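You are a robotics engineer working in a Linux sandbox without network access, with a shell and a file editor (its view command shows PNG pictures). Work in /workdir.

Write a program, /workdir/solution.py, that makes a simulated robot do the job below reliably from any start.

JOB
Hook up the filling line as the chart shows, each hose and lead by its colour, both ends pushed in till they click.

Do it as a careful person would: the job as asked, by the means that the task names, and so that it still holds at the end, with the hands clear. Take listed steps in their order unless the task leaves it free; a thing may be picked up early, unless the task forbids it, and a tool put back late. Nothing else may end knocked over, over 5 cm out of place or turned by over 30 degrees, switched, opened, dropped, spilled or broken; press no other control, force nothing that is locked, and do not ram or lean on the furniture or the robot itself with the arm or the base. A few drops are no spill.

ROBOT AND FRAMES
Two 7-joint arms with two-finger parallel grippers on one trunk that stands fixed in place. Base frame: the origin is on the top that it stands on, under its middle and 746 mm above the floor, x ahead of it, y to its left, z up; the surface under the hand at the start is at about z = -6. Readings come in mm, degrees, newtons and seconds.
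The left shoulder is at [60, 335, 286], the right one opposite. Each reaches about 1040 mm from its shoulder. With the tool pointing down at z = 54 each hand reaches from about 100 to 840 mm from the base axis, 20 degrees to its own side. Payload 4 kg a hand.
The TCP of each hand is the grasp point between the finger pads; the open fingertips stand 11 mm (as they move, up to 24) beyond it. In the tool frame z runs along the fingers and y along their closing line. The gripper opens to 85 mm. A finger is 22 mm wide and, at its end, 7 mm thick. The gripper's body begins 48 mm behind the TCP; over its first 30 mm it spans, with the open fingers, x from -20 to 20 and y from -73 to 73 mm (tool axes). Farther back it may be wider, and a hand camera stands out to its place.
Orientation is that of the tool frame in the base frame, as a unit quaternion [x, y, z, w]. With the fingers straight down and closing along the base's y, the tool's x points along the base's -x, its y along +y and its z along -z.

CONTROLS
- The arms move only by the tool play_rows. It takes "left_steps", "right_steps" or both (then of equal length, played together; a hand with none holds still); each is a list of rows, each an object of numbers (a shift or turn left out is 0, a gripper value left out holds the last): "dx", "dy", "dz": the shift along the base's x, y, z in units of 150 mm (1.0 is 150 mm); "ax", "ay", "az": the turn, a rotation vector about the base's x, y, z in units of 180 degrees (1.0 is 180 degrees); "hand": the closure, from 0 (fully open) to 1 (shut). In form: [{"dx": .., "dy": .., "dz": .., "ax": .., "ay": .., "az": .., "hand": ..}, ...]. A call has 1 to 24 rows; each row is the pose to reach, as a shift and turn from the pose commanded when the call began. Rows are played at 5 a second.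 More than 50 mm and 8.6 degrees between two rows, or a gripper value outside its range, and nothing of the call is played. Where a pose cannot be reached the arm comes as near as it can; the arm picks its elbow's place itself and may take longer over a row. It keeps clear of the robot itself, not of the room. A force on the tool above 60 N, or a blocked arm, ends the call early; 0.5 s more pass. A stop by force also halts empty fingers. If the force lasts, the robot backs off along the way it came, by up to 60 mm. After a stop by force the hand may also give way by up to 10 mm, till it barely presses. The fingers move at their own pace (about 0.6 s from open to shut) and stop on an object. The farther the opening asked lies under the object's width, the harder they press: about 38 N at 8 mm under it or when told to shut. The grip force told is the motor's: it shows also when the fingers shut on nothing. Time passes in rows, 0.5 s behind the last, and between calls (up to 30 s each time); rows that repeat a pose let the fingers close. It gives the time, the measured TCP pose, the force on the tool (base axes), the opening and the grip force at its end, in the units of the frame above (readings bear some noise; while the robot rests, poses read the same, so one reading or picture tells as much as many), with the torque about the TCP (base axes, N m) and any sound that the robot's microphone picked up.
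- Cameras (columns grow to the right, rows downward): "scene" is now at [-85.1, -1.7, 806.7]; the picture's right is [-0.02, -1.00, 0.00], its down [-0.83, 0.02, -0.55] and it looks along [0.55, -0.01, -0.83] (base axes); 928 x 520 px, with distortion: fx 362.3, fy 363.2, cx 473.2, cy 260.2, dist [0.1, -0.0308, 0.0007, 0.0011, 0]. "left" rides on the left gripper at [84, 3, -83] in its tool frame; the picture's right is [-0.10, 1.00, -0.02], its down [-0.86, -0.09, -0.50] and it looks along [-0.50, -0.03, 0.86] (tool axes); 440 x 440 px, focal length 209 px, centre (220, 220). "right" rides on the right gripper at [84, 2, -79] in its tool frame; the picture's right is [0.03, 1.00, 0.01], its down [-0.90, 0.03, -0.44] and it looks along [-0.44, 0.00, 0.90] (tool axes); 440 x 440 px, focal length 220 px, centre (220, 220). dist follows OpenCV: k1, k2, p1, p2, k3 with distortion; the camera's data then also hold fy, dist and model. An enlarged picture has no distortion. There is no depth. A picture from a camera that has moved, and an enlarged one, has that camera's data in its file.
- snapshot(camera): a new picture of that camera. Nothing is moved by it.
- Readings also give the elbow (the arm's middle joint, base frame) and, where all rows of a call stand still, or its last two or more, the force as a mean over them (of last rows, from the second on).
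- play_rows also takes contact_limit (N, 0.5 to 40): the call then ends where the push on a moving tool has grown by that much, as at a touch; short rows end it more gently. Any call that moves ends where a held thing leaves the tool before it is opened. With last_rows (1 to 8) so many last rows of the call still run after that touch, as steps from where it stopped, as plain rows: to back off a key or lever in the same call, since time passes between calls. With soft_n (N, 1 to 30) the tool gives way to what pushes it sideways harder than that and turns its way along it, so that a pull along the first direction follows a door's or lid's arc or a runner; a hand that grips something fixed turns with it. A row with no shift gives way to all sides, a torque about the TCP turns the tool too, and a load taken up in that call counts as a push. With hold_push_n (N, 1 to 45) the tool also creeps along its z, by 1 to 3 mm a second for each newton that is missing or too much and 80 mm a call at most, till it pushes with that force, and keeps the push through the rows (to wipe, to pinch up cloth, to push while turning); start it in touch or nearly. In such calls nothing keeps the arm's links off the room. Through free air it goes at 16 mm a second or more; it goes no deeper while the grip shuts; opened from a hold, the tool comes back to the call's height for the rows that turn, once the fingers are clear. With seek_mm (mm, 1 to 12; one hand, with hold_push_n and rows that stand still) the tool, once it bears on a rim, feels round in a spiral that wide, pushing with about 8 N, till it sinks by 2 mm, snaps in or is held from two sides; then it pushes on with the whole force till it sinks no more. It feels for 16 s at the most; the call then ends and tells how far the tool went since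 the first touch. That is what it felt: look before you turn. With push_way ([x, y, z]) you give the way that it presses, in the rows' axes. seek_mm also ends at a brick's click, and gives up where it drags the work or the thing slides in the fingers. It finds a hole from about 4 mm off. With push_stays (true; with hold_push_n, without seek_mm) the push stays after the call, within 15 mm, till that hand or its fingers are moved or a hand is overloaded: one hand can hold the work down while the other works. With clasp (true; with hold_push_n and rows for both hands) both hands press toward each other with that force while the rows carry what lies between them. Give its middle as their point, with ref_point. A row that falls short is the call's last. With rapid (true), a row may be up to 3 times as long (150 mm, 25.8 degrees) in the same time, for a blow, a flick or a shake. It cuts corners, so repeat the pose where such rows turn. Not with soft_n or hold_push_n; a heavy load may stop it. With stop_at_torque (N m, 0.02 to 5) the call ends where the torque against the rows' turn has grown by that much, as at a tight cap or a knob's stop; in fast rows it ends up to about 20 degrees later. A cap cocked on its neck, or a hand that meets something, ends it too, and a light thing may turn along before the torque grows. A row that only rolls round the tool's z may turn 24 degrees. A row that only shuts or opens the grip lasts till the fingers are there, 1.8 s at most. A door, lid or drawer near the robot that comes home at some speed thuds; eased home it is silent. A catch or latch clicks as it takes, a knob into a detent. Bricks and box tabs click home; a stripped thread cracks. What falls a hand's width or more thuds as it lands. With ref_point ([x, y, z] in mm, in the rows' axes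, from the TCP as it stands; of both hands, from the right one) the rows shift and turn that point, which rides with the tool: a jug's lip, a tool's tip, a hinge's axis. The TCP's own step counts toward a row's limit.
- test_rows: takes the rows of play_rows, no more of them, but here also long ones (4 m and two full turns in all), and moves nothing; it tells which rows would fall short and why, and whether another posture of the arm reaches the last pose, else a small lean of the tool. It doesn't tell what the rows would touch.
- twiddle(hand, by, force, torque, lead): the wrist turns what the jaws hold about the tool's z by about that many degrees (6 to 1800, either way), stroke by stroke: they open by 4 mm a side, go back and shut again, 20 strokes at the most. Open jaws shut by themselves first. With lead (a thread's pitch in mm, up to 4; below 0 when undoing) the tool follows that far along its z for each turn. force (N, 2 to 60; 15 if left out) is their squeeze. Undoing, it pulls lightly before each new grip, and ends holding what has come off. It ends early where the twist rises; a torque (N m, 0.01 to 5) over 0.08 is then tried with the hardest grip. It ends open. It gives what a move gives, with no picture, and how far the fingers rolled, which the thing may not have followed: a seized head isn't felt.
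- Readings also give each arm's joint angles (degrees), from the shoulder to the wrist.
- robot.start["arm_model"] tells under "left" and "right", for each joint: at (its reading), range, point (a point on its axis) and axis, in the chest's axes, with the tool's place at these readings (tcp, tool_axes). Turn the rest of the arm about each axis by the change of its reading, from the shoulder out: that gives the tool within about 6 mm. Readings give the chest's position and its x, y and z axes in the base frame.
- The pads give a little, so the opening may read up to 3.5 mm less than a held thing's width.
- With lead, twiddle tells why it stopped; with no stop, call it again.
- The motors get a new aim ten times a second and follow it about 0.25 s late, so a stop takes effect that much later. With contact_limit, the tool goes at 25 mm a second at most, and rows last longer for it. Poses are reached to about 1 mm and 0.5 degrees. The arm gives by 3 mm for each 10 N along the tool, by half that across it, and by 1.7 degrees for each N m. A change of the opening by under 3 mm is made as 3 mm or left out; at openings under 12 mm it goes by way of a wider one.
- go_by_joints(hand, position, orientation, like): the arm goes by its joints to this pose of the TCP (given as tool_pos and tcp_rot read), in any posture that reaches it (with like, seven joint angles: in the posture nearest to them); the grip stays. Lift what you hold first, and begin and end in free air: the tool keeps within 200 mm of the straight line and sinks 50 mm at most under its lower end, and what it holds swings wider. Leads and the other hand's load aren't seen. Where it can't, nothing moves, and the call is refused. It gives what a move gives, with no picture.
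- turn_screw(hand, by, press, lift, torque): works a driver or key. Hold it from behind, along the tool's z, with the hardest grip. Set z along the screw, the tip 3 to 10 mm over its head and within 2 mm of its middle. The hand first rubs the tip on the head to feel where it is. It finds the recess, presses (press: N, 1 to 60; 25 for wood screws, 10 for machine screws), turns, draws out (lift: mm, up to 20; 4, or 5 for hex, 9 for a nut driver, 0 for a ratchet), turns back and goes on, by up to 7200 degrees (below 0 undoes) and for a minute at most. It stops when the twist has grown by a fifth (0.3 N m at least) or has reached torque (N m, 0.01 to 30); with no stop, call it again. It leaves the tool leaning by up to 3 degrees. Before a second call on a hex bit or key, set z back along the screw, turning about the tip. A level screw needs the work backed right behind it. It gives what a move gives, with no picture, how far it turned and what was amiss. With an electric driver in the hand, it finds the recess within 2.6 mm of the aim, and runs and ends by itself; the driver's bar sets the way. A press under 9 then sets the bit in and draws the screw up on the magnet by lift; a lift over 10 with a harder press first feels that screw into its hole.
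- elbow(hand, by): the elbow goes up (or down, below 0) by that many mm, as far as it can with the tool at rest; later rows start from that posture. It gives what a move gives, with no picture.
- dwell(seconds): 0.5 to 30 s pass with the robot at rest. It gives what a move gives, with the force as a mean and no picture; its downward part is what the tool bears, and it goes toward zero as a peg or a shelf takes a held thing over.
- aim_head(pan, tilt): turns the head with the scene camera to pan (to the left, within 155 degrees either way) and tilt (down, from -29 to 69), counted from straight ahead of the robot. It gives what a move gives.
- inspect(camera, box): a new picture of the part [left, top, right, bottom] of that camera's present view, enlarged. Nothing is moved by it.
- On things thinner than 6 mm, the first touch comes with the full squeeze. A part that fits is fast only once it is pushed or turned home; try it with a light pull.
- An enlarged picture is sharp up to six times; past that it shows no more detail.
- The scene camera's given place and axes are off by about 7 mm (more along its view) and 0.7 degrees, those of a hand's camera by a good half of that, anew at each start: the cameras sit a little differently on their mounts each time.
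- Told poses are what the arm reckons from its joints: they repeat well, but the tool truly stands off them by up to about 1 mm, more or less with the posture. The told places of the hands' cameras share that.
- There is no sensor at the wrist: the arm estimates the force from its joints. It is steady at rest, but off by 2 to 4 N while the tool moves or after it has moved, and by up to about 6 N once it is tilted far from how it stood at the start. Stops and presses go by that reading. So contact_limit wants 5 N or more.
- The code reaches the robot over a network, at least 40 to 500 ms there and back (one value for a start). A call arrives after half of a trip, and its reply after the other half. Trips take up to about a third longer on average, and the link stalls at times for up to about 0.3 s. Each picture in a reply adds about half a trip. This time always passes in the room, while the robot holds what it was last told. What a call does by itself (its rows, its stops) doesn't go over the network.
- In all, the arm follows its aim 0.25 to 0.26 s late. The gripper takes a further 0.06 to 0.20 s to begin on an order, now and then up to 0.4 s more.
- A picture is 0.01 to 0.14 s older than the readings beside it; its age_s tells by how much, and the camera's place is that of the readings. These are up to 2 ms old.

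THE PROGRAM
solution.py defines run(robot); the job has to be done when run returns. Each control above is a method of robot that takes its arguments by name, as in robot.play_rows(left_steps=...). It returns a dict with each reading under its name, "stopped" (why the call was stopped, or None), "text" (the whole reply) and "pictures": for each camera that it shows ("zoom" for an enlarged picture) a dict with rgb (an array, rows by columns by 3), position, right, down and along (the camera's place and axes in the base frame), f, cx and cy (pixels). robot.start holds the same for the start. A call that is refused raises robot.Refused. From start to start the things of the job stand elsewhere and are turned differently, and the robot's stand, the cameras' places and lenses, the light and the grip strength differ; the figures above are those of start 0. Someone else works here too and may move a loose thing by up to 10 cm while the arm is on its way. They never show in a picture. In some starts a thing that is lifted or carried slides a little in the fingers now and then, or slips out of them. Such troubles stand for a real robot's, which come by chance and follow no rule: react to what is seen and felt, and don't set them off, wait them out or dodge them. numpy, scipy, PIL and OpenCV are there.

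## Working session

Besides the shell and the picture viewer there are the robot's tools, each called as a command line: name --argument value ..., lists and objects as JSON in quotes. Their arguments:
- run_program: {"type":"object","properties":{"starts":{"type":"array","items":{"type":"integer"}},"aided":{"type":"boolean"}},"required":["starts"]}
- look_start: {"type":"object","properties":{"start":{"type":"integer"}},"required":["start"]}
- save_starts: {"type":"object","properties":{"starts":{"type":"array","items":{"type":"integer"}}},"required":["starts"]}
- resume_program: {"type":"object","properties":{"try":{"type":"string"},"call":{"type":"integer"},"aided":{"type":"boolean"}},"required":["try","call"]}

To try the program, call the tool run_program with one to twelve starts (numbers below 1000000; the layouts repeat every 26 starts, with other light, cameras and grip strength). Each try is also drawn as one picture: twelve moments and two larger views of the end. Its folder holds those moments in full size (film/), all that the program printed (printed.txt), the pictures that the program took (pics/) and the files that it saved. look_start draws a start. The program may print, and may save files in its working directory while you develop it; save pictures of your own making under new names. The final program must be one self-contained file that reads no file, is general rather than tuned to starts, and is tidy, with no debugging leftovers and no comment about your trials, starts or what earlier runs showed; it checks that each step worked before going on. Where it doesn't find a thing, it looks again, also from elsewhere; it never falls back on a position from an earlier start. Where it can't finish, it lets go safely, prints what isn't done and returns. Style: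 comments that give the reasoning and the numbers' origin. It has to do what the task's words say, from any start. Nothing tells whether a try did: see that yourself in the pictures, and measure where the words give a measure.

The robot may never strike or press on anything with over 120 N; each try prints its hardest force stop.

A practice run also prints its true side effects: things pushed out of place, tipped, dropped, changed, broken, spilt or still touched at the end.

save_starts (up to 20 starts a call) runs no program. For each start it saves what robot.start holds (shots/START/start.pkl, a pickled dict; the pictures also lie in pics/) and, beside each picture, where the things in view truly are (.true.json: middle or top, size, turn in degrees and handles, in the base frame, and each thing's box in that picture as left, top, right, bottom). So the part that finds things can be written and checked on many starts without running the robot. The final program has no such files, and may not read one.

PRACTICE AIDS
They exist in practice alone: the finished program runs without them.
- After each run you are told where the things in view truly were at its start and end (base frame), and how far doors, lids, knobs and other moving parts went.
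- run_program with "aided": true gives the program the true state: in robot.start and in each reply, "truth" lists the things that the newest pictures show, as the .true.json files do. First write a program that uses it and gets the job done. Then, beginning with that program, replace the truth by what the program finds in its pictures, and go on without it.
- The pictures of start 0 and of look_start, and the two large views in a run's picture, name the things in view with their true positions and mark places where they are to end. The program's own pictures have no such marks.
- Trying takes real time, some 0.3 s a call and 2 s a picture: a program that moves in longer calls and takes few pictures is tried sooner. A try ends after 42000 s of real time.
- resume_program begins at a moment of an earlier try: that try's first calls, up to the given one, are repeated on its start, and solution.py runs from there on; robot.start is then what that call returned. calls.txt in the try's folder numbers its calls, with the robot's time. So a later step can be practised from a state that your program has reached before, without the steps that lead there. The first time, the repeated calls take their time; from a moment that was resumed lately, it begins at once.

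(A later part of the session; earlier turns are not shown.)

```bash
                if tips[2] > 8:
                    arm.glide(arm.aim.shifted((5 - tips[2]) * UP), limit=6)
            if arm.gap < 19:
                arm.set_gap(24)
            arm.rise()

    def work_on_next_plug(self):
        seen, move = self.next_plug()
        self.failures.append((seen.colour, seen.pose.pos))  # struck out again once it has worked
        bench, seen = self.examine(seen, move)
        self.plug = seen.pose
        move = self.hookup_move(bench, seen, self.arms) if self.tried(seen) < 3 else None
        if move is None:
            self.tow(bench, seen)
        else:
            self.hook_up(seen, move)
            self.failures = [failure for failure in self.failures if failure[0] != seen.colour]

    def unfinished(self):
        return [k for k in range(len(SOCKETS)) if not self.rig.plugged.get(k)]

    def work(self):
        self.find_devices()
        self.find_wiring()
        pushes = [0] * len(SOCKETS)
        for _ in range(40):  # twelve plugs, and room for mishaps
            half_in = [k for k, home in self.rig.plugged.items() if not home and pushes[k] < 2]
            try:
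                if self.rig.heard.count("pop") > self.pops:  # a plug has come out somewhere
                    self.pops = self.rig.heard.count("pop")
                    self.check_sockets()
                elif half_in:
                    pushes[half_in[0]] += 1
                    self.push_again(half_in[0])
                elif len(self.rig.plugged) < len(SOCKETS):
                    self.work_on_next_plug()
                else:
                    before = dict(self.rig.plugged)
                    self.check_sockets()
                    if self.rig.plugged == before:
                        return
            except (Trouble, self.rig.robot.Refused) as trouble:
                print(f"Trying again, since {trouble}.")
            self.clear_hands()


def run(robot):
    job = Job(robot)
    for step in (job.work, job.clear_hands, job.park):
        try:
            step()
        except (Trouble, robot.Refused) as trouble:
            print(f"Stopped, since {trouble}.")
    final_picture(job)  #dev
    missing = [SOCKETS[k].label for k in job.unfinished()]
    print(f"Not done: {', '.join(missing)}." if missing else "All twelve ends are home as the chart shows.")
E
cat >> devrec.py <<'E'
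PUSHES=[]
def P(p): return f"{p.pos.round(1)} h{p.heading:.1f} r{p.rise:.1f}"
def save_survey(rig):
    _pk.dump(dict(line=(rig.line.pos,rig.line.heading),mounts={a.name:(a.mount_error.pos,a.mount_error.rot) for a in rig.arms.values()}),open('survey.pkl','wb'))
def save_map(m,found):
    im=np.clip(m.ratio*120,0,255).astype(np.uint8)[...,::-1].copy();im[~m.shown]//=2
    Q=lambda p:tuple(np.round(((m.line.into(p)[:2]-(m.FAR,m.RIGHT))/m.CELL)[::-1]).astype(int).tolist())
    for s in found: cv2.arrowedLine(im,Q(s.pose.out([-29,0,0])),Q(s.pose.out([25,0,0])),(255,0,255),1,tipLength=0.2);cv2.circle(im,Q(s.path[-1]),2,(255,255,0),-1)
    cv2.imwrite('map%03d.jpg'%(len(REC.log)-1),im[::-1,::-1])
def describe(move,rig):
    z=move.grip.rot[:,2];e=rig.line.inverse()@move.way[-1]@move.grip;h=rig.line.inverse()@move.handle
    return "at %s h%.0f lean %.0f roll %.0f endroll %.0f open %.0f cost %.1f to %s"%(h.pos.round(),h.heading,np.degrees(np.arcsin(z[0])),np.degrees(np.arcsin(move.grip.rot[2,1])),np.degrees(np.arcsin(e.rot[2,1])),move.opening,move.cost,rig.line.into(move.way[-4 if len(move.way)>4 else -1].pos)[:2].round())
def final_picture(job):
    _pk.dump(PUSHES,open('pushes.pkl','wb'))
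    cv2.imwrite('final.png',job.rig.look('scene',job.rig.line.out([(20,60,60),(20,-720,60),(-200,60,0),(-200,-720,0)])).rgb[:,:,::-1])
_print=print
_LOG=open('log.txt','w')
def print(*a):
    t=' '.join(map(str,a));_LOG.write(t+'\n');_LOG.flush()
    if not t.startswith((' ','NEXT')): _print(t)
E
cat > build.sh <<'E'
#!/bin/bash
# build.sh [final]: dev build has the recorder and the lines marked #dev
cd /workdir
if [ "$1" = final ]; then cat src/*.py | grep -v '  #dev$' > solution.py; else cat src/*.py $1 devrec.py > solution.py; fi
python3 -m py_compile solution.py && wc -l solution.py
E
chmod +x build.sh; ./build.sh
cat >> dev.py <<'E'
def P(p): return f"{p.pos.round(1)} h{p.heading:.1f} r{p.rise:.1f}"
exec(open('/workdir/devrec.py').read().split('def describe')[1].split('def final_picture')[0].join(['def describe','']))
E
cat > t10.py <<'E'
from dev import *
for r in sorted(glob.glob('runs/01[34]_*')):
    r=os.path.basename(r);rig,out,view=replay(r);L=rig.line
    L0=find_line(view(0));mid=np.array([0,-350,40.]);e=rig.head.pose.pos
    a=L0.out(mid);b=L.out(mid);a=e+(a-e)*(b[2]-e[2])/(a[2]-e[2]);sh=b-a
    vs=[view(2),view(3)]
    for v in vs: v.pose=v.pose.shifted(sh)
    m=BenchMap(rig,vs,4);J=Job.__new__(Job);J.rig=rig;J.arms=list(rig.arms.values());J.survey=Survey(rig);J.wiring={'red':[0,1],'yellow':[2,3],'blue':[4,8],'green':[5,9],'white':[6,10],'black':[7,11]};J.loose=[];J.take_in(m)
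    txt=[];t=time.time()
    for s in J.loose:
        if s.score<.6: continue
        mv=J.hookup_move(m,s,J.arms)
        if mv: txt.append(f"{s.colour[:3]}{mv.arm.name[0].upper()}{mv.cost:.0f}")
        else:
            tw=plan_tow(rig,m,s,J.destination(s)[1],None,False)
            txt.append(f"[{s.colour[:3]}{J.destination(s)[0]} {L.into(s.pose.pos)[:2].round()} {len(free_openings(m,s.colour,s.pose,8))} tow{tw and tw.radius}]")
    print(r[9:],round(time.time()-t),' '.join(txt),flush=True)
E
timeout 550 python3 t10.py
```

```text
1738 solution.py
10 4 [red1 [-120. -123.] 0 tow3.5] [red0 [-43. 134.] 2 tow3.5] yelL7 yelL8 bluL6 [blu4 [-153.  128.] 0 tow3.5] [gre9 [-388. -695.] 0 tow3.5] greR3 whiR4 [whi6 [ -92. -194.] 0 tow2] blaR3 blaL6
24 3 redR4 redL4 yelR4 yelL4 bluR3 bluL6 greL4 whiR3 whiL5 blaR5 blaL3
0 4 redR12 redR15 yelL10 yelL12 [blu8 [-270. -252.] 0 tow3.5] bluL12 [gre9 [-336. -681.] 0 tow3.5] [gre5 [-205. -324.] 0 tow3.5] whiR4 whiR4 blaR3 [bla11 [ -94. -582.] 2 tow7]
1 5 redR7 redR4 yelR5 yelL4 bluL4 bluR6 greL7 whiR11 whiL3 blaR7 blaL5
11 6 [red0 [-136.   47.] 0 tow3.5] redL5 yelL4 yelL7 bluL8 bluR4 [gre5 [-259. -399.] 2 tow8] greR5 whiR7 [whi10 [ -70. -788.] 2 tow7] blaR5 blaL4
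12 4 [red0 [-175.   38.] 0 tow3.5] redL4 yelL4 yelL4 bluL6 bluR4 greR7 whiL6 whiR12 blaR12 blaL3
13 2 redR4 redL4 yelR4 yelL3 bluR4 bluL5 greL4 whiR4 whiL4 blaL3
14 3 [red1 [-131. -225.] 0 tow3.5] redL14 [yel3 [-261. -166.] 0 tow3.5] yelL10 bluL5 [blu4 [-244.   82.] 0 tow3.5] [gre9 [-320. -656.] 0 tow3.5] greR4 whiR3 blaR3
17 4 redR4 redL4 yelR4 yelR4 bluL6 bluR7 greR6 greR6 whiR6 [whi6 [ -38. -197.] 2 tow7] blaL3 [bla11 [ -41. -719.] 2 tow7]
21 4 redR8 [red1 [ -43. -270.] 2 tow8] yelR6 yelR4 bluR8 bluL5 greL4 [gre9 [-303. -633.] 2 tow8] whiR4 whiL3 blaR4 blaL3
22 4 redR9 [red1 [ -70. -298.] 0 tow3.5] yelR4 yelL4 bluR5 bluR8 greL6 greL9 whiL5 whiL3 blaR7 blaL4
25 3 redR4 redR3 yelR4 yelR4 bluL4 bluR4 greL8 greR5 whiR6 whiL9 [whi6 [-442. -604.] 2 tow7] blaL3
4 3 redL12 redL14 [yel3 [-175. -119.] 2 tow8] yelL12 bluL5 [blu4 [-305.  138.] 0 tow3.5] greR3 [whi6 [ -94. -256.] 0 tow2] whiR4 blaR3
5 4 redR4 redL4 yelR4 yelR3 bluR8 bluL4 greL4 whiR12 whiL4 blaR7 blaL4
```

```bash
cd /workdir && ls && wc -l src/*.py && cat src/a_head.py src/b_view.py
```

```text
__pycache__
build.sh
dev.py
devrec.py
ex1.py
ex2.py
ex3.py
ex4.py
ex5.py
ex6.py
ex7.py
exhead.py
geo.py
kin.py
lib0.py
mont.py
pics
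runs
shots
sock0.py
solution.py
src
start0
t1.py
t10.py
t2.py
t3.py
t4.py
t5.py
t6.py
t7.py
t8.py
t9.py
v
  107 src/a_head.py
   55 src/b_view.py
   78 src/c_line.py
  390 src/d_kin.py
  156 src/e_survey.py
   45 src/f_chart.py
  128 src/g_cords.py
  166 src/h_fit.py
  124 src/i_move.py
   83 src/j_plug.py
  362 src/k_job.py
 1694 total
"""Hook up the filling line as its chart shows.

The head camera finds the row of devices and the loose cords. The hand cameras read the chart
and measure the sockets. Each plug is then measured from close by, taken by its body, carried to
its socket, measured again in the fingers and pushed straight in till it clicks.

Lengths are in mm, angles in degrees, forces in newtons, all in the base frame unless told.
"""
import itertools
from collections import namedtuple

import cv2
import numpy as np
from scipy import ndimage
from scipy.optimize import least_squares, minimize
from scipy.spatial.transform import Rotation as Rot

HANDS = ("left", "right")
UP = np.array([0.0, 0.0, 1.0])
COLOURS = ("red", "yellow", "blue", "green", "white", "black")


class Trouble(Exception):
    """A step did not work; the message says which."""


# ------------------------------------------------------------------------------ small geometry

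def wrap(deg):
    return (deg + 180.0) % 360.0 - 180.0


def unit(v):
    v = np.asarray(v, float)
    return v / np.maximum(np.linalg.norm(v, axis=-1, keepdims=True), 1e-9)


def length(v):
    return np.linalg.norm(v, axis=-1)


def spin(axis, deg):
    """Rotation matrices (stacked like deg) about the axis 'x', 'y' or 'z'."""
    c, s = np.cos(np.radians(deg)), np.sin(np.radians(deg))
    i, j, k = {"x": (1, 2, 0), "y": (2, 0, 1), "z": (0, 1, 2)}[axis]
    m = np.zeros(np.shape(deg) + (3, 3))
    m[..., i, i] = m[..., j, j] = c
    m[..., j, i], m[..., i, j], m[..., k, k] = s, -s, 1.0
    return m


def turn(rotvec):
    return Rot.from_rotvec(rotvec, degrees=True).as_matrix()


def turn_vector(matrix):
    return Rot.from_matrix(matrix).as_rotvec(degrees=True)


def bearing(v):
    return float(np.degrees(np.arctan2(v[1], v[0])))


def lattice(ways, *spans):
    """All shifts that are made of one step from each span, along the matching way."""
    return np.array(list(itertools.product(*spans))) @ np.array(ways)


class Pose:
    """A frame: its origin and its axes (the columns of rot). a @ b chains two of them."""

    def __init__(self, pos, rot=np.eye(3)):
        self.pos, self.rot = np.array(pos, float), np.array(rot, float)

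    @classmethod
    def aimed(cls, pos, heading, rise=0.0, roll=0.0):
        """A frame whose x points to that heading and rises by that angle."""
        return cls(pos, spin("z", heading) @ spin("y", -rise) @ spin("x", roll))

    def __matmul__(self, other):
        return Pose(self.out(other.pos), self.rot @ other.rot)

    def inverse(self):
        return Pose(-self.pos @ self.rot, self.rot.T)

    def out(self, points):
        return np.asarray(points, float) @ self.rot.T + self.pos

    def into(self, points):
        return (np.asarray(points, float) - self.pos) @ self.rot

    def shifted(self, by):
        return Pose(self.pos + by, self.rot)

    @property
    def ahead(self):
        return self.rot[:, 0]

    @property
    def heading(self):
        return bearing(self.ahead)

    @property
    def rise(self):
        return float(np.degrees(np.arcsin(np.clip(self.rot[2, 0], -1, 1))))


# ------------------------------------------------------------------------------------ pictures

class View:
    """A picture with its camera. The camera's frame has x right, y down and z along the view."""

    def __init__(self, picture):
        self.rgb = picture["rgb"]
        u, _, vt = np.linalg.svd(np.array([picture[k] for k in ("right", "down", "along")], float).T)
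        self.told = self.pose = Pose(picture["position"], u @ vt)
        self.focal = np.array([picture["f"], picture.get("fy", picture["f"])], float)
        # The told centre counts from the picture's corner, the arrays from its first pixel's middle.
        self.centre = np.array([picture["cx"], picture["cy"]], float) - 0.5
        self.dist = np.array(picture.get("dist", np.zeros(5)), float)
        self.size = np.array(self.rgb.shape[1::-1])
        self.hidden = np.zeros(self.rgb.shape[:2], np.uint8)  # 1 where the robot itself shows

    def project(self, points):
        c = self.pose.into(points)
        xy = c[..., :2] / np.maximum(c[..., 2:], 1e-2)
        if self.dist.any():
            k1, k2, p1, p2, k3 = self.dist[:5]
            x, y = xy[..., 0], xy[..., 1]
            r2 = np.minimum(x * x + y * y, 3.0)  # the polynomial folds back outside the picture
            k = 1 + r2 * (k1 + r2 * (k2 + r2 * k3))
            xy = np.stack([x * k + 2 * p1 * x * y + p2 * (r2 + 2 * x * x),
                           y * k + 2 * p2 * x * y + p1 * (r2 + 2 * y * y)], -1)
        return xy * self.focal + self.centre

    def pixels_per_mm(self, points):
        return self.focal[0] / np.maximum(self.pose.into(points)[..., 2], 1.0)

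    def sample(self, points):
        """The colours at a grid of points in the room, and whether the picture shows each."""
        uv = np.clip(self.project(points), -10, 1e4).astype(np.float32)
        rgb = cv2.remap(self.rgb.astype(np.float32), uv, None, cv2.INTER_LINEAR, borderMode=cv2.BORDER_REPLICATE)
        return rgb, cv2.remap(self.hidden, uv, None, cv2.INTER_NEAREST, borderValue=1) == 0


def ramp(x, zero, one):
    return np.clip((x - zero) / (one - zero), 0.0, 1.0)


def tints(ratio):
    """How much each pixel looks like each colour (0 to 1), given as its ratio to the grey bench.
    Against the bench the cords' hues lie within 8 degrees of those below in any light, their
    saturation is over 0.4, white is 1.4 times as bright or more and black under half as bright."""
    hue, sat, val = cv2.split(cv2.cvtColor(ratio.astype(np.float32), cv2.COLOR_RGB2HSV))
    vivid = ramp(sat, 0.17, 0.33) * ramp(val, 0.3, 0.45)
    out = {name: vivid * ramp(abs(wrap(hue - middle)), width + 8, width)
           for name, middle, width in (("red", 3, 16), ("yellow", 46, 17), ("green", 135, 32), ("blue", 217, 25))}
    out["white"] = ramp(ratio.min(-1), 1.08, 1.25) * ramp(sat, 0.3, 0.18)
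    out["black"] = ramp(val, 0.7, 0.5) * ramp(sat, 0.4, 0.25)
    return out
```

```bash
cd /workdir && cat src/c_line.py src/d_kin.py
```

```text
# ---------------------------------------------------------------------------- the row of devices

# The line's frame: origin on the bench under the urn's socket, x into the devices, y to the left
# of one who faces them. These are the devices' own sizes, measured in pictures; they say where to
# look and what to keep clear of. Each socket's true place is measured before it is used.
# name: (left edge, right edge, depth, height, colour)
DEVICES = {
    "URN": (28, -28, 65, 80, "black"),
    "FILTER": (-75, -175, 96, 80, "blue"),
    "PUMP": (-190, -435, 118, 80, "white"),
    "NOZZLES": (-445, -548, 40, 80, "green"),
    "SWITCH": (-562, -627, 72, 80, "yellow"),
    "BATTERY": (-637, -707, 137, 90, "black"),
}
# Taller things as boxes (near, far, right, left, height): the pump's heads, the filter's cartridge,
# the nozzles' stand, the start button and the chart.
TALL = [(30, 100, -340, -200, 110), (20, 80, -152, -98, 180), (55, 140, -540, -450, 165),
        (15, 55, -615, -575, 105), (150, 330, -550, -30, 420)]
URN_AXIS, URN_RADIUS, URN_HEIGHT = (110.0, 0.0), 78.0, 305.0
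WALL = 330.0

# The sockets in the order of the chart and of the row: (label, place along the row, hole's radius).
Socket = namedtuple("Socket", "label y hole")
SOCKETS = [Socket("URN OUT", 0, 4.5), Socket("FILTER IN", -100, 4.5), Socket("FILTER OUT", -150, 4.5),
           Socket("PUMP IN", -220, 4.5), Socket("PUMP A", -265, 4.5), Socket("PUMP B", -310, 4.5),
           Socket("PUMP START", -360, 2.25), Socket("PUMP POWER", -405, 3.25),
           Socket("NOZZLES A", -475, 4.5), Socket("NOZZLES B", -520, 4.5),
           Socket("SWITCH START", -590, 2.25), Socket("BATTERY POWER", -665, 3.25)]
SOCKET_HEIGHT = 45.0
SOCKET_PLACES = np.array([(0.0, s.y, SOCKET_HEIGHT) for s in SOCKETS])


def distance_to_line(p):
    """From points in the line's frame to the nearest device, the chart or the wall."""
    x, y, z = p[..., 0], p[..., 1], p[..., 2]
    beside_urn = np.hypot(x - URN_AXIS[0], y - URN_AXIS[1]) - URN_RADIUS
    nearest = np.minimum(WALL - x, np.hypot(np.maximum(beside_urn, 0), np.maximum(z - URN_HEIGHT, 0)))
    for near, far, right, left, height in TALL + [(0, d, r, l, h) for l, r, d, h, _ in DEVICES.values()]:
        nearest = np.minimum(nearest, np.sqrt((x - np.clip(x, near, far)) ** 2 + (y - np.clip(y, right, left)) ** 2
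                                              + np.maximum(z - height, 0) ** 2))
    return nearest


def find_line(view):
    """The line's frame to about 20 mm, from the run of the devices' colours; None if not seen."""
    cell, top = 5.0, 80.0
    axis = np.arange(-1100, 1100, cell)
    x, y = np.meshgrid(axis, axis, indexing="ij")
    rgb, shown = view.sample(np.stack([x, y, np.full_like(x, top)], -1))
    bench = np.median(rgb[shown & (np.hypot(x, y) < 400)], axis=0)
    maps = {name: cv2.GaussianBlur(m * shown, (0, 0), 1.2) for name, m in tints(rgb / bench).items()}
    spots = [(colour, np.array([(d, a, z) for a in np.linspace(left - 6, right + 6, 7) for d, z in (
        (0, 4), (0, 30), (6, height), (depth - 16, height), (depth - 4, height))]))
             for left, right, depth, height, colour in DEVICES.values()]

    def match(origins, heading):
        shares = []
        for colour, spot in spots:
            ray = np.pad(origins, ((0, 0), (0, 1)))[:, None] + spot @ spin("z", heading).T - view.pose.pos
            on_map = view.pose.pos[:2] + ray[..., :2] * (top - view.pose.pos[2]) / ray[..., 2:]
            shares.append(ndimage.map_coordinates(maps[colour], ((on_map - axis[0]) / cell).T, order=1).mean(0))
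        return np.mean(shares, axis=0)

    # The filter is the only broad blue thing, so every heading is tried round such places.
    blue = np.argwhere(cv2.blur(maps["blue"], (5, 5))[::2, ::2] > 0.7) * 2 * cell + axis[0]
    if not len(blue):
        return None
    tries = []
    for heading in range(-180, 180, 2):
        origins = blue - spin("z", heading)[:2, :2] @ (12, -125)
        scores = match(origins, heading)
        tries.append((scores.max(), *origins[scores.argmax()], heading))
    first = np.array(max(tries)[1:])
    best = minimize(lambda p: -match(p[None, :2], p[2])[0], first, method="Nelder-Mead",
                    options={"initial_simplex": first + np.vstack([np.zeros(3), np.diag([10, 10, 2])])})
    return Pose.aimed([*best.x[:2], 0.0], best.x[2]) if -best.fun > 0.4 else None


# ---------------------------------------------------------------------------------- the arms

class Kinematics:
    """One arm. With all joints at zero it points straight up and its axes are z, y, z, y, z, y, z."""

    def __init__(self, model, chest):
        points = np.array(model["point"] + [model["tcp"]], float) + chest
        axes = np.array(model["axis"], float)
        tool = np.array(model["tool_axes"], float).T
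        for i in range(7):
            back = turn(-model["at"][i] * unit(axes[i]))
            points[i + 1:] = (points[i + 1:] - points[i]) @ back.T + points[i]
            axes[i + 1:] = axes[i + 1:] @ back.T
            tool = back @ tool
        self.sign = np.sign(axes[np.arange(7), [2, 1, 2, 1, 2, 1, 2]])
        self.root, self.links, self.tool = points[0], np.diff(points, axis=0), np.round(tool)
        self.low, self.high = np.array(model["range"], float).T
        self.shoulder = np.array([points[0, 0], points[0, 1], points[1, 2]])
        self.upper, self.fore, self.hand = np.diff(points[1::2, 2])

    def forward(self, q):
        """The seven joints' points and the TCP (..., 8, 3), and the tool's axes."""
        q = np.asarray(q, float) * self.sign
        rot = np.eye(3)
        points = [np.broadcast_to(self.root, q.shape[:-1] + (3,))]
        for i, axis in enumerate("zyzyzyz"):
            rot = rot @ spin(axis, q[..., i])
            points.append(points[-1] + rot @ self.links[i])
        return np.stack(points, -2), rot @ self.tool

    def margin(self, q):
        """How far the joint nearest to its stop is from it."""
        return np.minimum(q - self.low, self.high - q).min(-1)

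    @staticmethod
    def _zyz(m, flip):
        first = np.arctan2(flip * m[:, 1, 2], flip * m[:, 0, 2])
        middle = flip * np.arccos(np.clip(m[:, 2, 2], -1, 1))
        last = np.arctan2(flip * m[:, 2, 1], -flip * m[:, 2, 0])
        return np.degrees(np.stack([first, middle, last], -1))

    def postures(self, tool):
        """All postures that put the TCP there: the elbow swung round the line from the shoulder
        to the wrist, with the shoulder and the wrist each folded either way."""
        swing, shoulder_flip, wrist_flip = (g.ravel() for g in np.meshgrid(
            np.radians(np.arange(-80, 81, 8.0)), (1.0, -1.0), (1.0, -1.0)))
        wrist = tool.pos - tool.rot[:, 2] * self.hand
        aim = np.tile(wrist, (len(swing), 1))
        # The closed form leaves out the joints' sideways offsets (13 mm); two more rounds mend that.
        for _ in range(3):
            span = length(aim - self.shoulder)
            way = (aim - self.shoulder) / span[:, None]
            bend = np.arccos(np.clip((span ** 2 - self.upper ** 2 - self.fore ** 2)
                                     / (2 * self.upper * self.fore), -1, 1))
            lift = np.arctan2(self.fore * np.sin(bend), self.upper + self.fore * np.cos(bend))
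            side = unit(np.cross([0, 0, 1.0], unit(wrist - self.shoulder)))
            up = unit(np.cross(way, side))
            out = np.cos(swing)[:, None] * up + np.sin(swing)[:, None] * np.cross(up, way)
            along = np.cos(lift)[:, None] * way + np.sin(lift)[:, None] * out
            hinge = np.cross(out, way)
            upper = np.stack([np.cross(hinge, along), hinge, along], -1)
            rest = (upper @ spin("y", np.degrees(bend))).transpose(0, 2, 1) @ tool.rot @ self.tool.T
            q = np.c_[self._zyz(upper, shoulder_flip), np.degrees(bend), self._zyz(rest, wrist_flip)] * self.sign
            miss = tool.pos - self.forward(q)[0][:, 7]
            aim += miss
        return q[(length(miss) < 2) & (self.margin(q) > 4)]


def fingertip(gap):
    """How far the fingertips stand beyond the TCP. They swing on 57 mm links: 11 open, 24 shut."""
    return np.sqrt(57.15 ** 2 - (gap / 2 - 5.4) ** 2) - 33.2


def hand_balls(gap):
    """Balls (x, y, z, radius) in the tool's frame that cover the fingers, gripper and cameras."""
    tip, half = fingertip(gap), gap / 2
    balls = [(0, 0, -100, 44), (0, 0, -140, 48), (50, 0, -100, 24), (88, 0, -92, 30), (50, 28, -160, 32), (50, -28, -160, 32)]
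    for side in (1, -1):
        balls += [(x, side * (half + 3.5), tip - z, 4) for x in (-7, 7) for z in (4, 22)]
        balls += [(0, side * y, z, 17) for y, z in np.linspace((half + 14, tip - 52), (49, -69), 3)]  # the linkage
        balls += [(0, side * 20, -62, 21)]
    return np.array(balls, float)


def finger_solids(gap):
    """The corners of the fingers' parts in the tool's frame, to mask them in the hand's pictures."""
    tip, half = fingertip(gap), gap / 2
    parts = [(13, [(half - 1.5, tip + 2.5), (half + 10, tip + 2.5), (half - 1.5, tip - 40), (half + 15, tip - 40)]),
             (22, [(half - 1, tip - 35), (half + 18, tip - 35), (half + 36, tip - 50), (78, -75), (0, -75)]),
             (22, [(0, -46), (45, -46), (45, -75), (0, -75)])]
    return [np.array([(x, side * y, z) for x in (-wide, wide) for y, z in outline], float)
            for wide, outline in parts for side in (1, -1)]


def to_segment(points, a, b):
    share = np.clip(((points - a) * (b - a)).sum(-1) / np.maximum(((b - a) ** 2).sum(-1), 1e-9), 0, 1)
    return length(points - a - share[..., None] * (b - a))


# The head's mast as capsules (end, end, radius): its foot with the turning plate, and its pole.
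MAST = [(np.array([0, 0, 0.0]), np.array([0, 0, 90.0]), 56), (np.array([-40, 0, 105.0]), np.array([50, 0, 105.0]), 30),
        (np.array([-10, 0, 110.0]), np.array([-100, 0, 800.0]), 30)]
PAD_HALF = 11.0  # half a finger's width
FREE_HEIGHT = 100.0  # the TCP travels at least so high over the bench, clear of all cords


class Arm:
    """One arm: its readings, its planning and its moves."""

    def __init__(self, rig, name):
        start = rig.robot.start
        self.rig, self.name = rig, name
        self.kin = Kinematics(start["arm_model"][name], np.array(start["chest position"]))
        self.aim = self.pose  # the commanded pose, from which rows count
        self.lens = View(start["pictures"][name])
        self.mount = self.pose.inverse() @ self.lens.told
        self.mount_error = Pose(np.zeros(3))  # the camera's true place, in the frame of its told one

    def _read(self, what):
        return np.array(self.rig.readings[f"{self.name}_{what}"], float)

    @property
    def pose(self):
        return Pose(self._read("tool_pos"), Rot.from_quat(self._read("tcp_rot")).as_matrix())

    @property
    def joints(self):
        return self._read("joint angles")

    @property
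    def force(self):
        return self._read("wrist_force")

    @property
    def gap(self):
        return float(self._read("finger_gap"))

    @property
    def other(self):
        return self.rig.arms[HANDS[1 - HANDS.index(self.name)]]

    def capsules(self):
        """Column, shoulder, upper arm, forearm and hand as they stand: (end, end, radius)."""
        p = self.kin.forward(self.joints)[0]
        foot = np.append(self.kin.shoulder[:2], 0.0)
        return [(foot, p[1], 50), (p[1], p[1], 72), (p[1], p[3], 58), (p[3], p[5], 58), (p[5], p[6], 58), (p[6], p[7], 100)]

    # --- planning

    def clearance(self, q, gap):
        """Free room round the arm's links and round its hand, for each posture."""
        p, rot = self.kin.forward(q)
        balls = hand_balls(gap)
        hand = p[:, 7, None] + np.einsum("nij,kj->nki", rot, balls[:, :3])
        links = np.stack([p[:, a] + s * (p[:, b] - p[:, a]) for a, b, shares in (
            (1, 3, (0.4, 0.6, 0.8, 1.0)), (3, 5, (0.25, 0.5, 0.75, 1.0)), (5, 6, (0.35, 0.7))) for s in shares], 1)
        points = np.concatenate([links, hand], 1)
        # The links are 45 mm in radius and up to 70 over a joint; 10 more allow for the elbow's drift.
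        radii = np.concatenate([[58, 58, 62, 78, 60, 55, 55, 66, 52, 50], balls[:, 3]])
        room = self.rig.room_distance(points)
        for a, b, radius in MAST + self.other.capsules():
            room = np.minimum(room, to_segment(points, a, b) - radius - 10)
        own = [(a, b, r) for a, b, r in self.capsules()[:2]] + [(p[:, 1, None], p[:, 3, None], 50)]
        for a, b, radius in own:
            room[:, 7:] = np.minimum(room[:, 7:], to_segment(points[:, 7:], a, b) - radius - 10)
        room -= radii
        return room[:, :10].min(1), room[:, 10:].min(1)

    def options(self, tool, gap):
        """The clear postures for a pose, with a cost for being near a stop, a singularity or a thing."""
        q = self.kin.postures(tool)
        q = q[(q[:, 3] > 16) & (abs(q[:, 5]) > 8)]
        if not len(q):
            return q, np.zeros(0)
        links, hand = self.clearance(q, gap)
        cost = (3 * ramp(self.kin.margin(q), 18, 4) ** 2 + 2 * ramp(abs(q[:, 5]), 25, 8) ** 2
                + 2 * ramp(q[:, 3], 45, 16) ** 2 + 3 * ramp(links, 50, 0) ** 2)
        clear = (links > 0) & (hand > 0)
        return q[clear], cost[clear]

    def plan(self, tools, gap, from_here=False):
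        """The cheapest smooth run of postures through these poses as (cost, postures), or None.
        The cost is roughly in seconds. With from_here, the first follows smoothly on the present one."""
        last, total, steps = self.joints[None], np.zeros(1), []
        for tool in tools:
            q, cost = self.options(tool, gap)
            if not len(q):
                return None
            change = abs(q[:, None] - last[None])
            through = total + change.max(-1) / 40 + length(change) / 60
            if steps or from_here:
                through = through + np.where(change.max(-1) > 45, np.inf, (change.max(-1) / 30) ** 2)
            last, total = q, through.min(1) + cost * 4 / (len(tools) + 3)
            if not np.isfinite(total).any():
                return None
            steps.append((q, through.argmin(1)))
        k, run = total.argmin(), []
        for q, came_from in reversed(steps):
            run.insert(0, q[k])
            k = came_from[k]
        return total.min(), run

    def _way_is_clear(self, a, b, floor, least):
        q = np.linspace(a, b, int(abs(b - a).max() / 2.5) + 2)
        if self.kin.forward(q)[0][:, 7, 2].min() < floor:
            return False
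        return np.minimum(*self.clearance(q, self.gap)).min() >= least

    def _routes(self, goal):
        """Clear ways to a posture, straight in the joints or by way of one or two others; short ones first."""
        here = self.joints
        ends = np.array([here, goal])
        floor = min(self.rig.bench + FREE_HEIGHT, *(self.kin.forward(ends)[0][:, 7, 2] - 5))
        least = min(5.0, np.minimum(*self.clearance(ends, self.gap)).min() - 1)
        rng = np.random.default_rng(0)
        ways = []
        for count, spread in itertools.product((1, 2), (8, 15, 30, 60)):
            for _ in range(150):
                via = here + np.sort(rng.uniform(0, 1, (count, 1)), 0) * (goal - here) + rng.normal(0, spread, (count, 7))
                ways.append(np.vstack([here, np.clip(via, self.kin.low + 12, self.kin.high - 6), goal]))
        for way in [ends] + sorted(ways, key=lambda w: (length(np.diff(w, axis=0)) + 15).sum()):
            if all(self._way_is_clear(a, b, floor, least) for a, b in zip(way, way[1:])):
                yield way

    # --- moving

    def _by_joints(self, q, tool=None):
        if tool is None:
            points, rot = self.kin.forward(q)
            tool = Pose(points[7], rot)
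        reply = self.rig.call("go_by_joints", hand=self.name, position=tool.pos.tolist(),
                              orientation=Rot.from_matrix(tool.rot).as_quat().tolist(), like=q.tolist())
        self.aim = self.pose if reply["stopped"] else tool
        if reply["stopped"]:
            raise Trouble(f"the {self.name} arm was stopped: {reply['stopped']}")

    def travel(self, goal, tool=None):
        """Go to a posture through free air, in legs so short that the robot keeps to the checked way."""
        for attempt in range(3):
            way = next(itertools.islice(self._routes(goal), attempt, None), None)
            if way is None:
                break
            legs = []
            for a, b in zip(way, way[1:]):
                # The last joint only rolls the tool, so its legs may be longer.
                count = int(np.ceil(max(abs(b - a)[:6].max() / 50, abs(b - a)[6] / 120, 0.1)))
                legs += list(np.linspace(a, b, count + 1)[1:])
            try:
                for q in legs[:-1]:
                    self._by_joints(q)
                self._by_joints(goal, tool)
                return
            except self.rig.robot.Refused as refusal:
                print(f"The {self.name} arm tries another way: {refusal}")
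        raise Trouble(f"the {self.name} arm finds no clear way")

    def go(self, tool):
        """Go to a pose through free air; False if no clear posture reaches it."""
        plan = self.plan([tool], self.gap)
        if plan:
            self.travel(plan[1][0], tool)
        return plan is not None

    def glide(self, *tools, step=20.0, gap=None, limit=None):
        """Move the tool through these poses on straight lines, step mm a row. With a limit it stops
        where it meets that force. True if it got to the end."""
        poses, last = [], self.aim
        for tool in tools:
            shift, rotvec = tool.pos - last.pos, turn_vector(tool.rot @ last.rot.T)
            count = int(np.ceil(max(length(shift) / step, length(rotvec) / 6.0, 0.1)))
            poses += [Pose(last.pos + s * shift, turn(s * rotvec) @ last.rot) for s in np.arange(1, count + 1) / count]
            last = tool
        for first in range(0, len(poses), 24):
            part, rows = poses[first:first + 24], []
            for pose in part:
                numbers = np.r_[(pose.pos - self.aim.pos) / 150, turn_vector(pose.rot @ self.aim.rot.T) / 180]
                rows.append(dict(zip(("dx", "dy", "dz", "ax", "ay", "az"), numbers.tolist())))
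                if gap is not None:
                    rows[-1]["hand"] = float(np.clip(1 - gap / 85, 0, 1))
            guard = {} if limit is None else {"contact_limit": limit}
            if self.rig.call("play_rows", **{f"{self.name}_steps": rows}, **guard)["stopped"]:
                self.aim = self.pose
                return False
            self.aim = part[-1]
        return True

    def settle(self, tool, limit=None):
        """Reach a pose closely: the arm stops up to 1 mm off its aim, so aim past by what is missing."""
        if not self.glide(tool, limit=limit):
            return False
        for _ in range(4):
            lack, twist = tool.pos - self.pose.pos, turn_vector(tool.rot @ self.pose.rot.T)
            if length(lack) < 0.2 and length(twist) < 0.3 or length(self.aim.pos + lack - tool.pos) > 4:
                break
            self.glide(Pose(self.aim.pos + lack, turn(twist) @ self.aim.rot))
        return True

    def set_gap(self, gap):
        if gap == 0 or abs(self.gap - gap) > 2.5:
            self.glide(self.aim, self.aim, gap=gap)

    def rise(self):
        """Straight up to the height of free travel."""
        lack = self.rig.bench + FREE_HEIGHT + 25 - self.aim.pos[2]
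        if lack > 20:
            self.glide(self.aim.shifted(lack * UP))

    def park(self):
        """Fold the arm over its own column: there it hides nothing and is out of the other's way."""
        here = self.joints
        rests = [np.array([j1, j2, j3, 72.0, j5, j6, np.clip(here[6], -165, 165)])
                 for j1, j2, j3 in ((0, -24, 0), (165, 24, 165), (-165, 24, -165))
                 for j5, j6 in ((0, 105), (165, -105), (-165, -105))]
        goal = min(rests, key=lambda q: length(q - here))
        if abs(goal - here).max() > 8:
            self.rise()
            self.travel(goal)


class Rig:
    """The robot: its newest readings, what it heard, its cameras and the room round it."""

    def __init__(self, robot):
        self.robot, self.readings, self.heard = robot, dict(robot.start), ""
        self.arms = {name: Arm(self, name) for name in HANDS}
        self.head = View(robot.start["pictures"]["scene"])
        self.line = None
        self.plugged = {}  # socket's number: whether its plug is known to be home

    def call(self, control, **arguments):
        reply = getattr(self.robot, control)(**arguments)
        self.readings.update(reply)
        self.heard += str(reply.get("heard") or "")
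        return reply

    @property
    def bench(self):
        return 0.0 if self.line is None else self.line.pos[2]

    def room_distance(self, points):
        """From these points to the nearest device, or plug that sits in one."""
        if self.line is None:
            return np.full(points.shape[:-1], 1e3)
        local = self.line.into(points)
        return np.min([distance_to_line(local)] + [to_segment(local, SOCKET_PLACES[k], SOCKET_PLACES[k] - (30, 0, 0)) - 8
                                                   for k in self.plugged], 0)

    def look(self, camera, points=None, margin=0.0):
        """A new picture; with points, enlarged to hold them and so many mm round them."""
        arm = self.arms.get(camera)
        if points is None:
            view = View(self.call("snapshot", camera=camera)["pictures"][camera])
            if arm is None:
                self.head = view
        else:
            lens = self.head if arm is None else arm.lens
            if arm is not None:
                lens.pose = arm.pose @ arm.mount @ arm.mount_error
            points = np.atleast_2d(points)
            uv, pad = lens.project(points), margin * lens.pixels_per_mm(points)[:, None]
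            low, high = np.clip((uv - pad).min(0), 0, lens.size), np.clip((uv + pad).max(0), 0, lens.size)
            half = np.maximum((high - low) / 2, lens.size / 12)  # past six times it gets no sharper
            middle = np.clip((low + high) / 2, half, lens.size - half)
            box = np.round(np.r_[middle - half, middle + half]).astype(int).tolist()
            view = View(self.call("inspect", camera=camera, box=box)["pictures"]["zoom"])
        if arm is not None:
            view.pose = view.told @ arm.mount_error
        self._mask_robot(view, arm)
        return view

    def _mask_robot(self, view, own):
        """Mark where the robot shows, for its white arms and black fingers look like the leads."""
        solids, capsules = [], list(MAST)
        for arm in self.arms.values():
            capsules += arm.capsules()[:3] if arm is own else arm.capsules()
            x, y, _ = arm.kin.shoulder
            solids.append(np.array([(x + a, y + b, self.bench) for a in (-62, 62) for b in (-62, 62)]))  # its foot plate
        if own is not None:
            solids += [own.pose.out(corners) for corners in finger_solids(own.gap)]
        for corners in solids:
            if view.pose.into(corners)[:, 2].min() > 5:
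                cv2.fillConvexPoly(view.hidden, cv2.convexHull(view.project(corners).astype(np.int32)), 1)
        ball = unit(np.array([p for p in itertools.product((-1, 0, 1), repeat=3) if any(p)]))
        for a, b, radius in capsules:
            for centre in np.linspace(a, b, int(2 * length(b - a) / radius) + 1):
                corners = centre + 1.08 * radius * ball
                if view.pose.into(corners)[:, 2].min() > 60:
                    cv2.fillConvexPoly(view.hidden, cv2.convexHull(view.project(corners).astype(np.int32)), 1)
```

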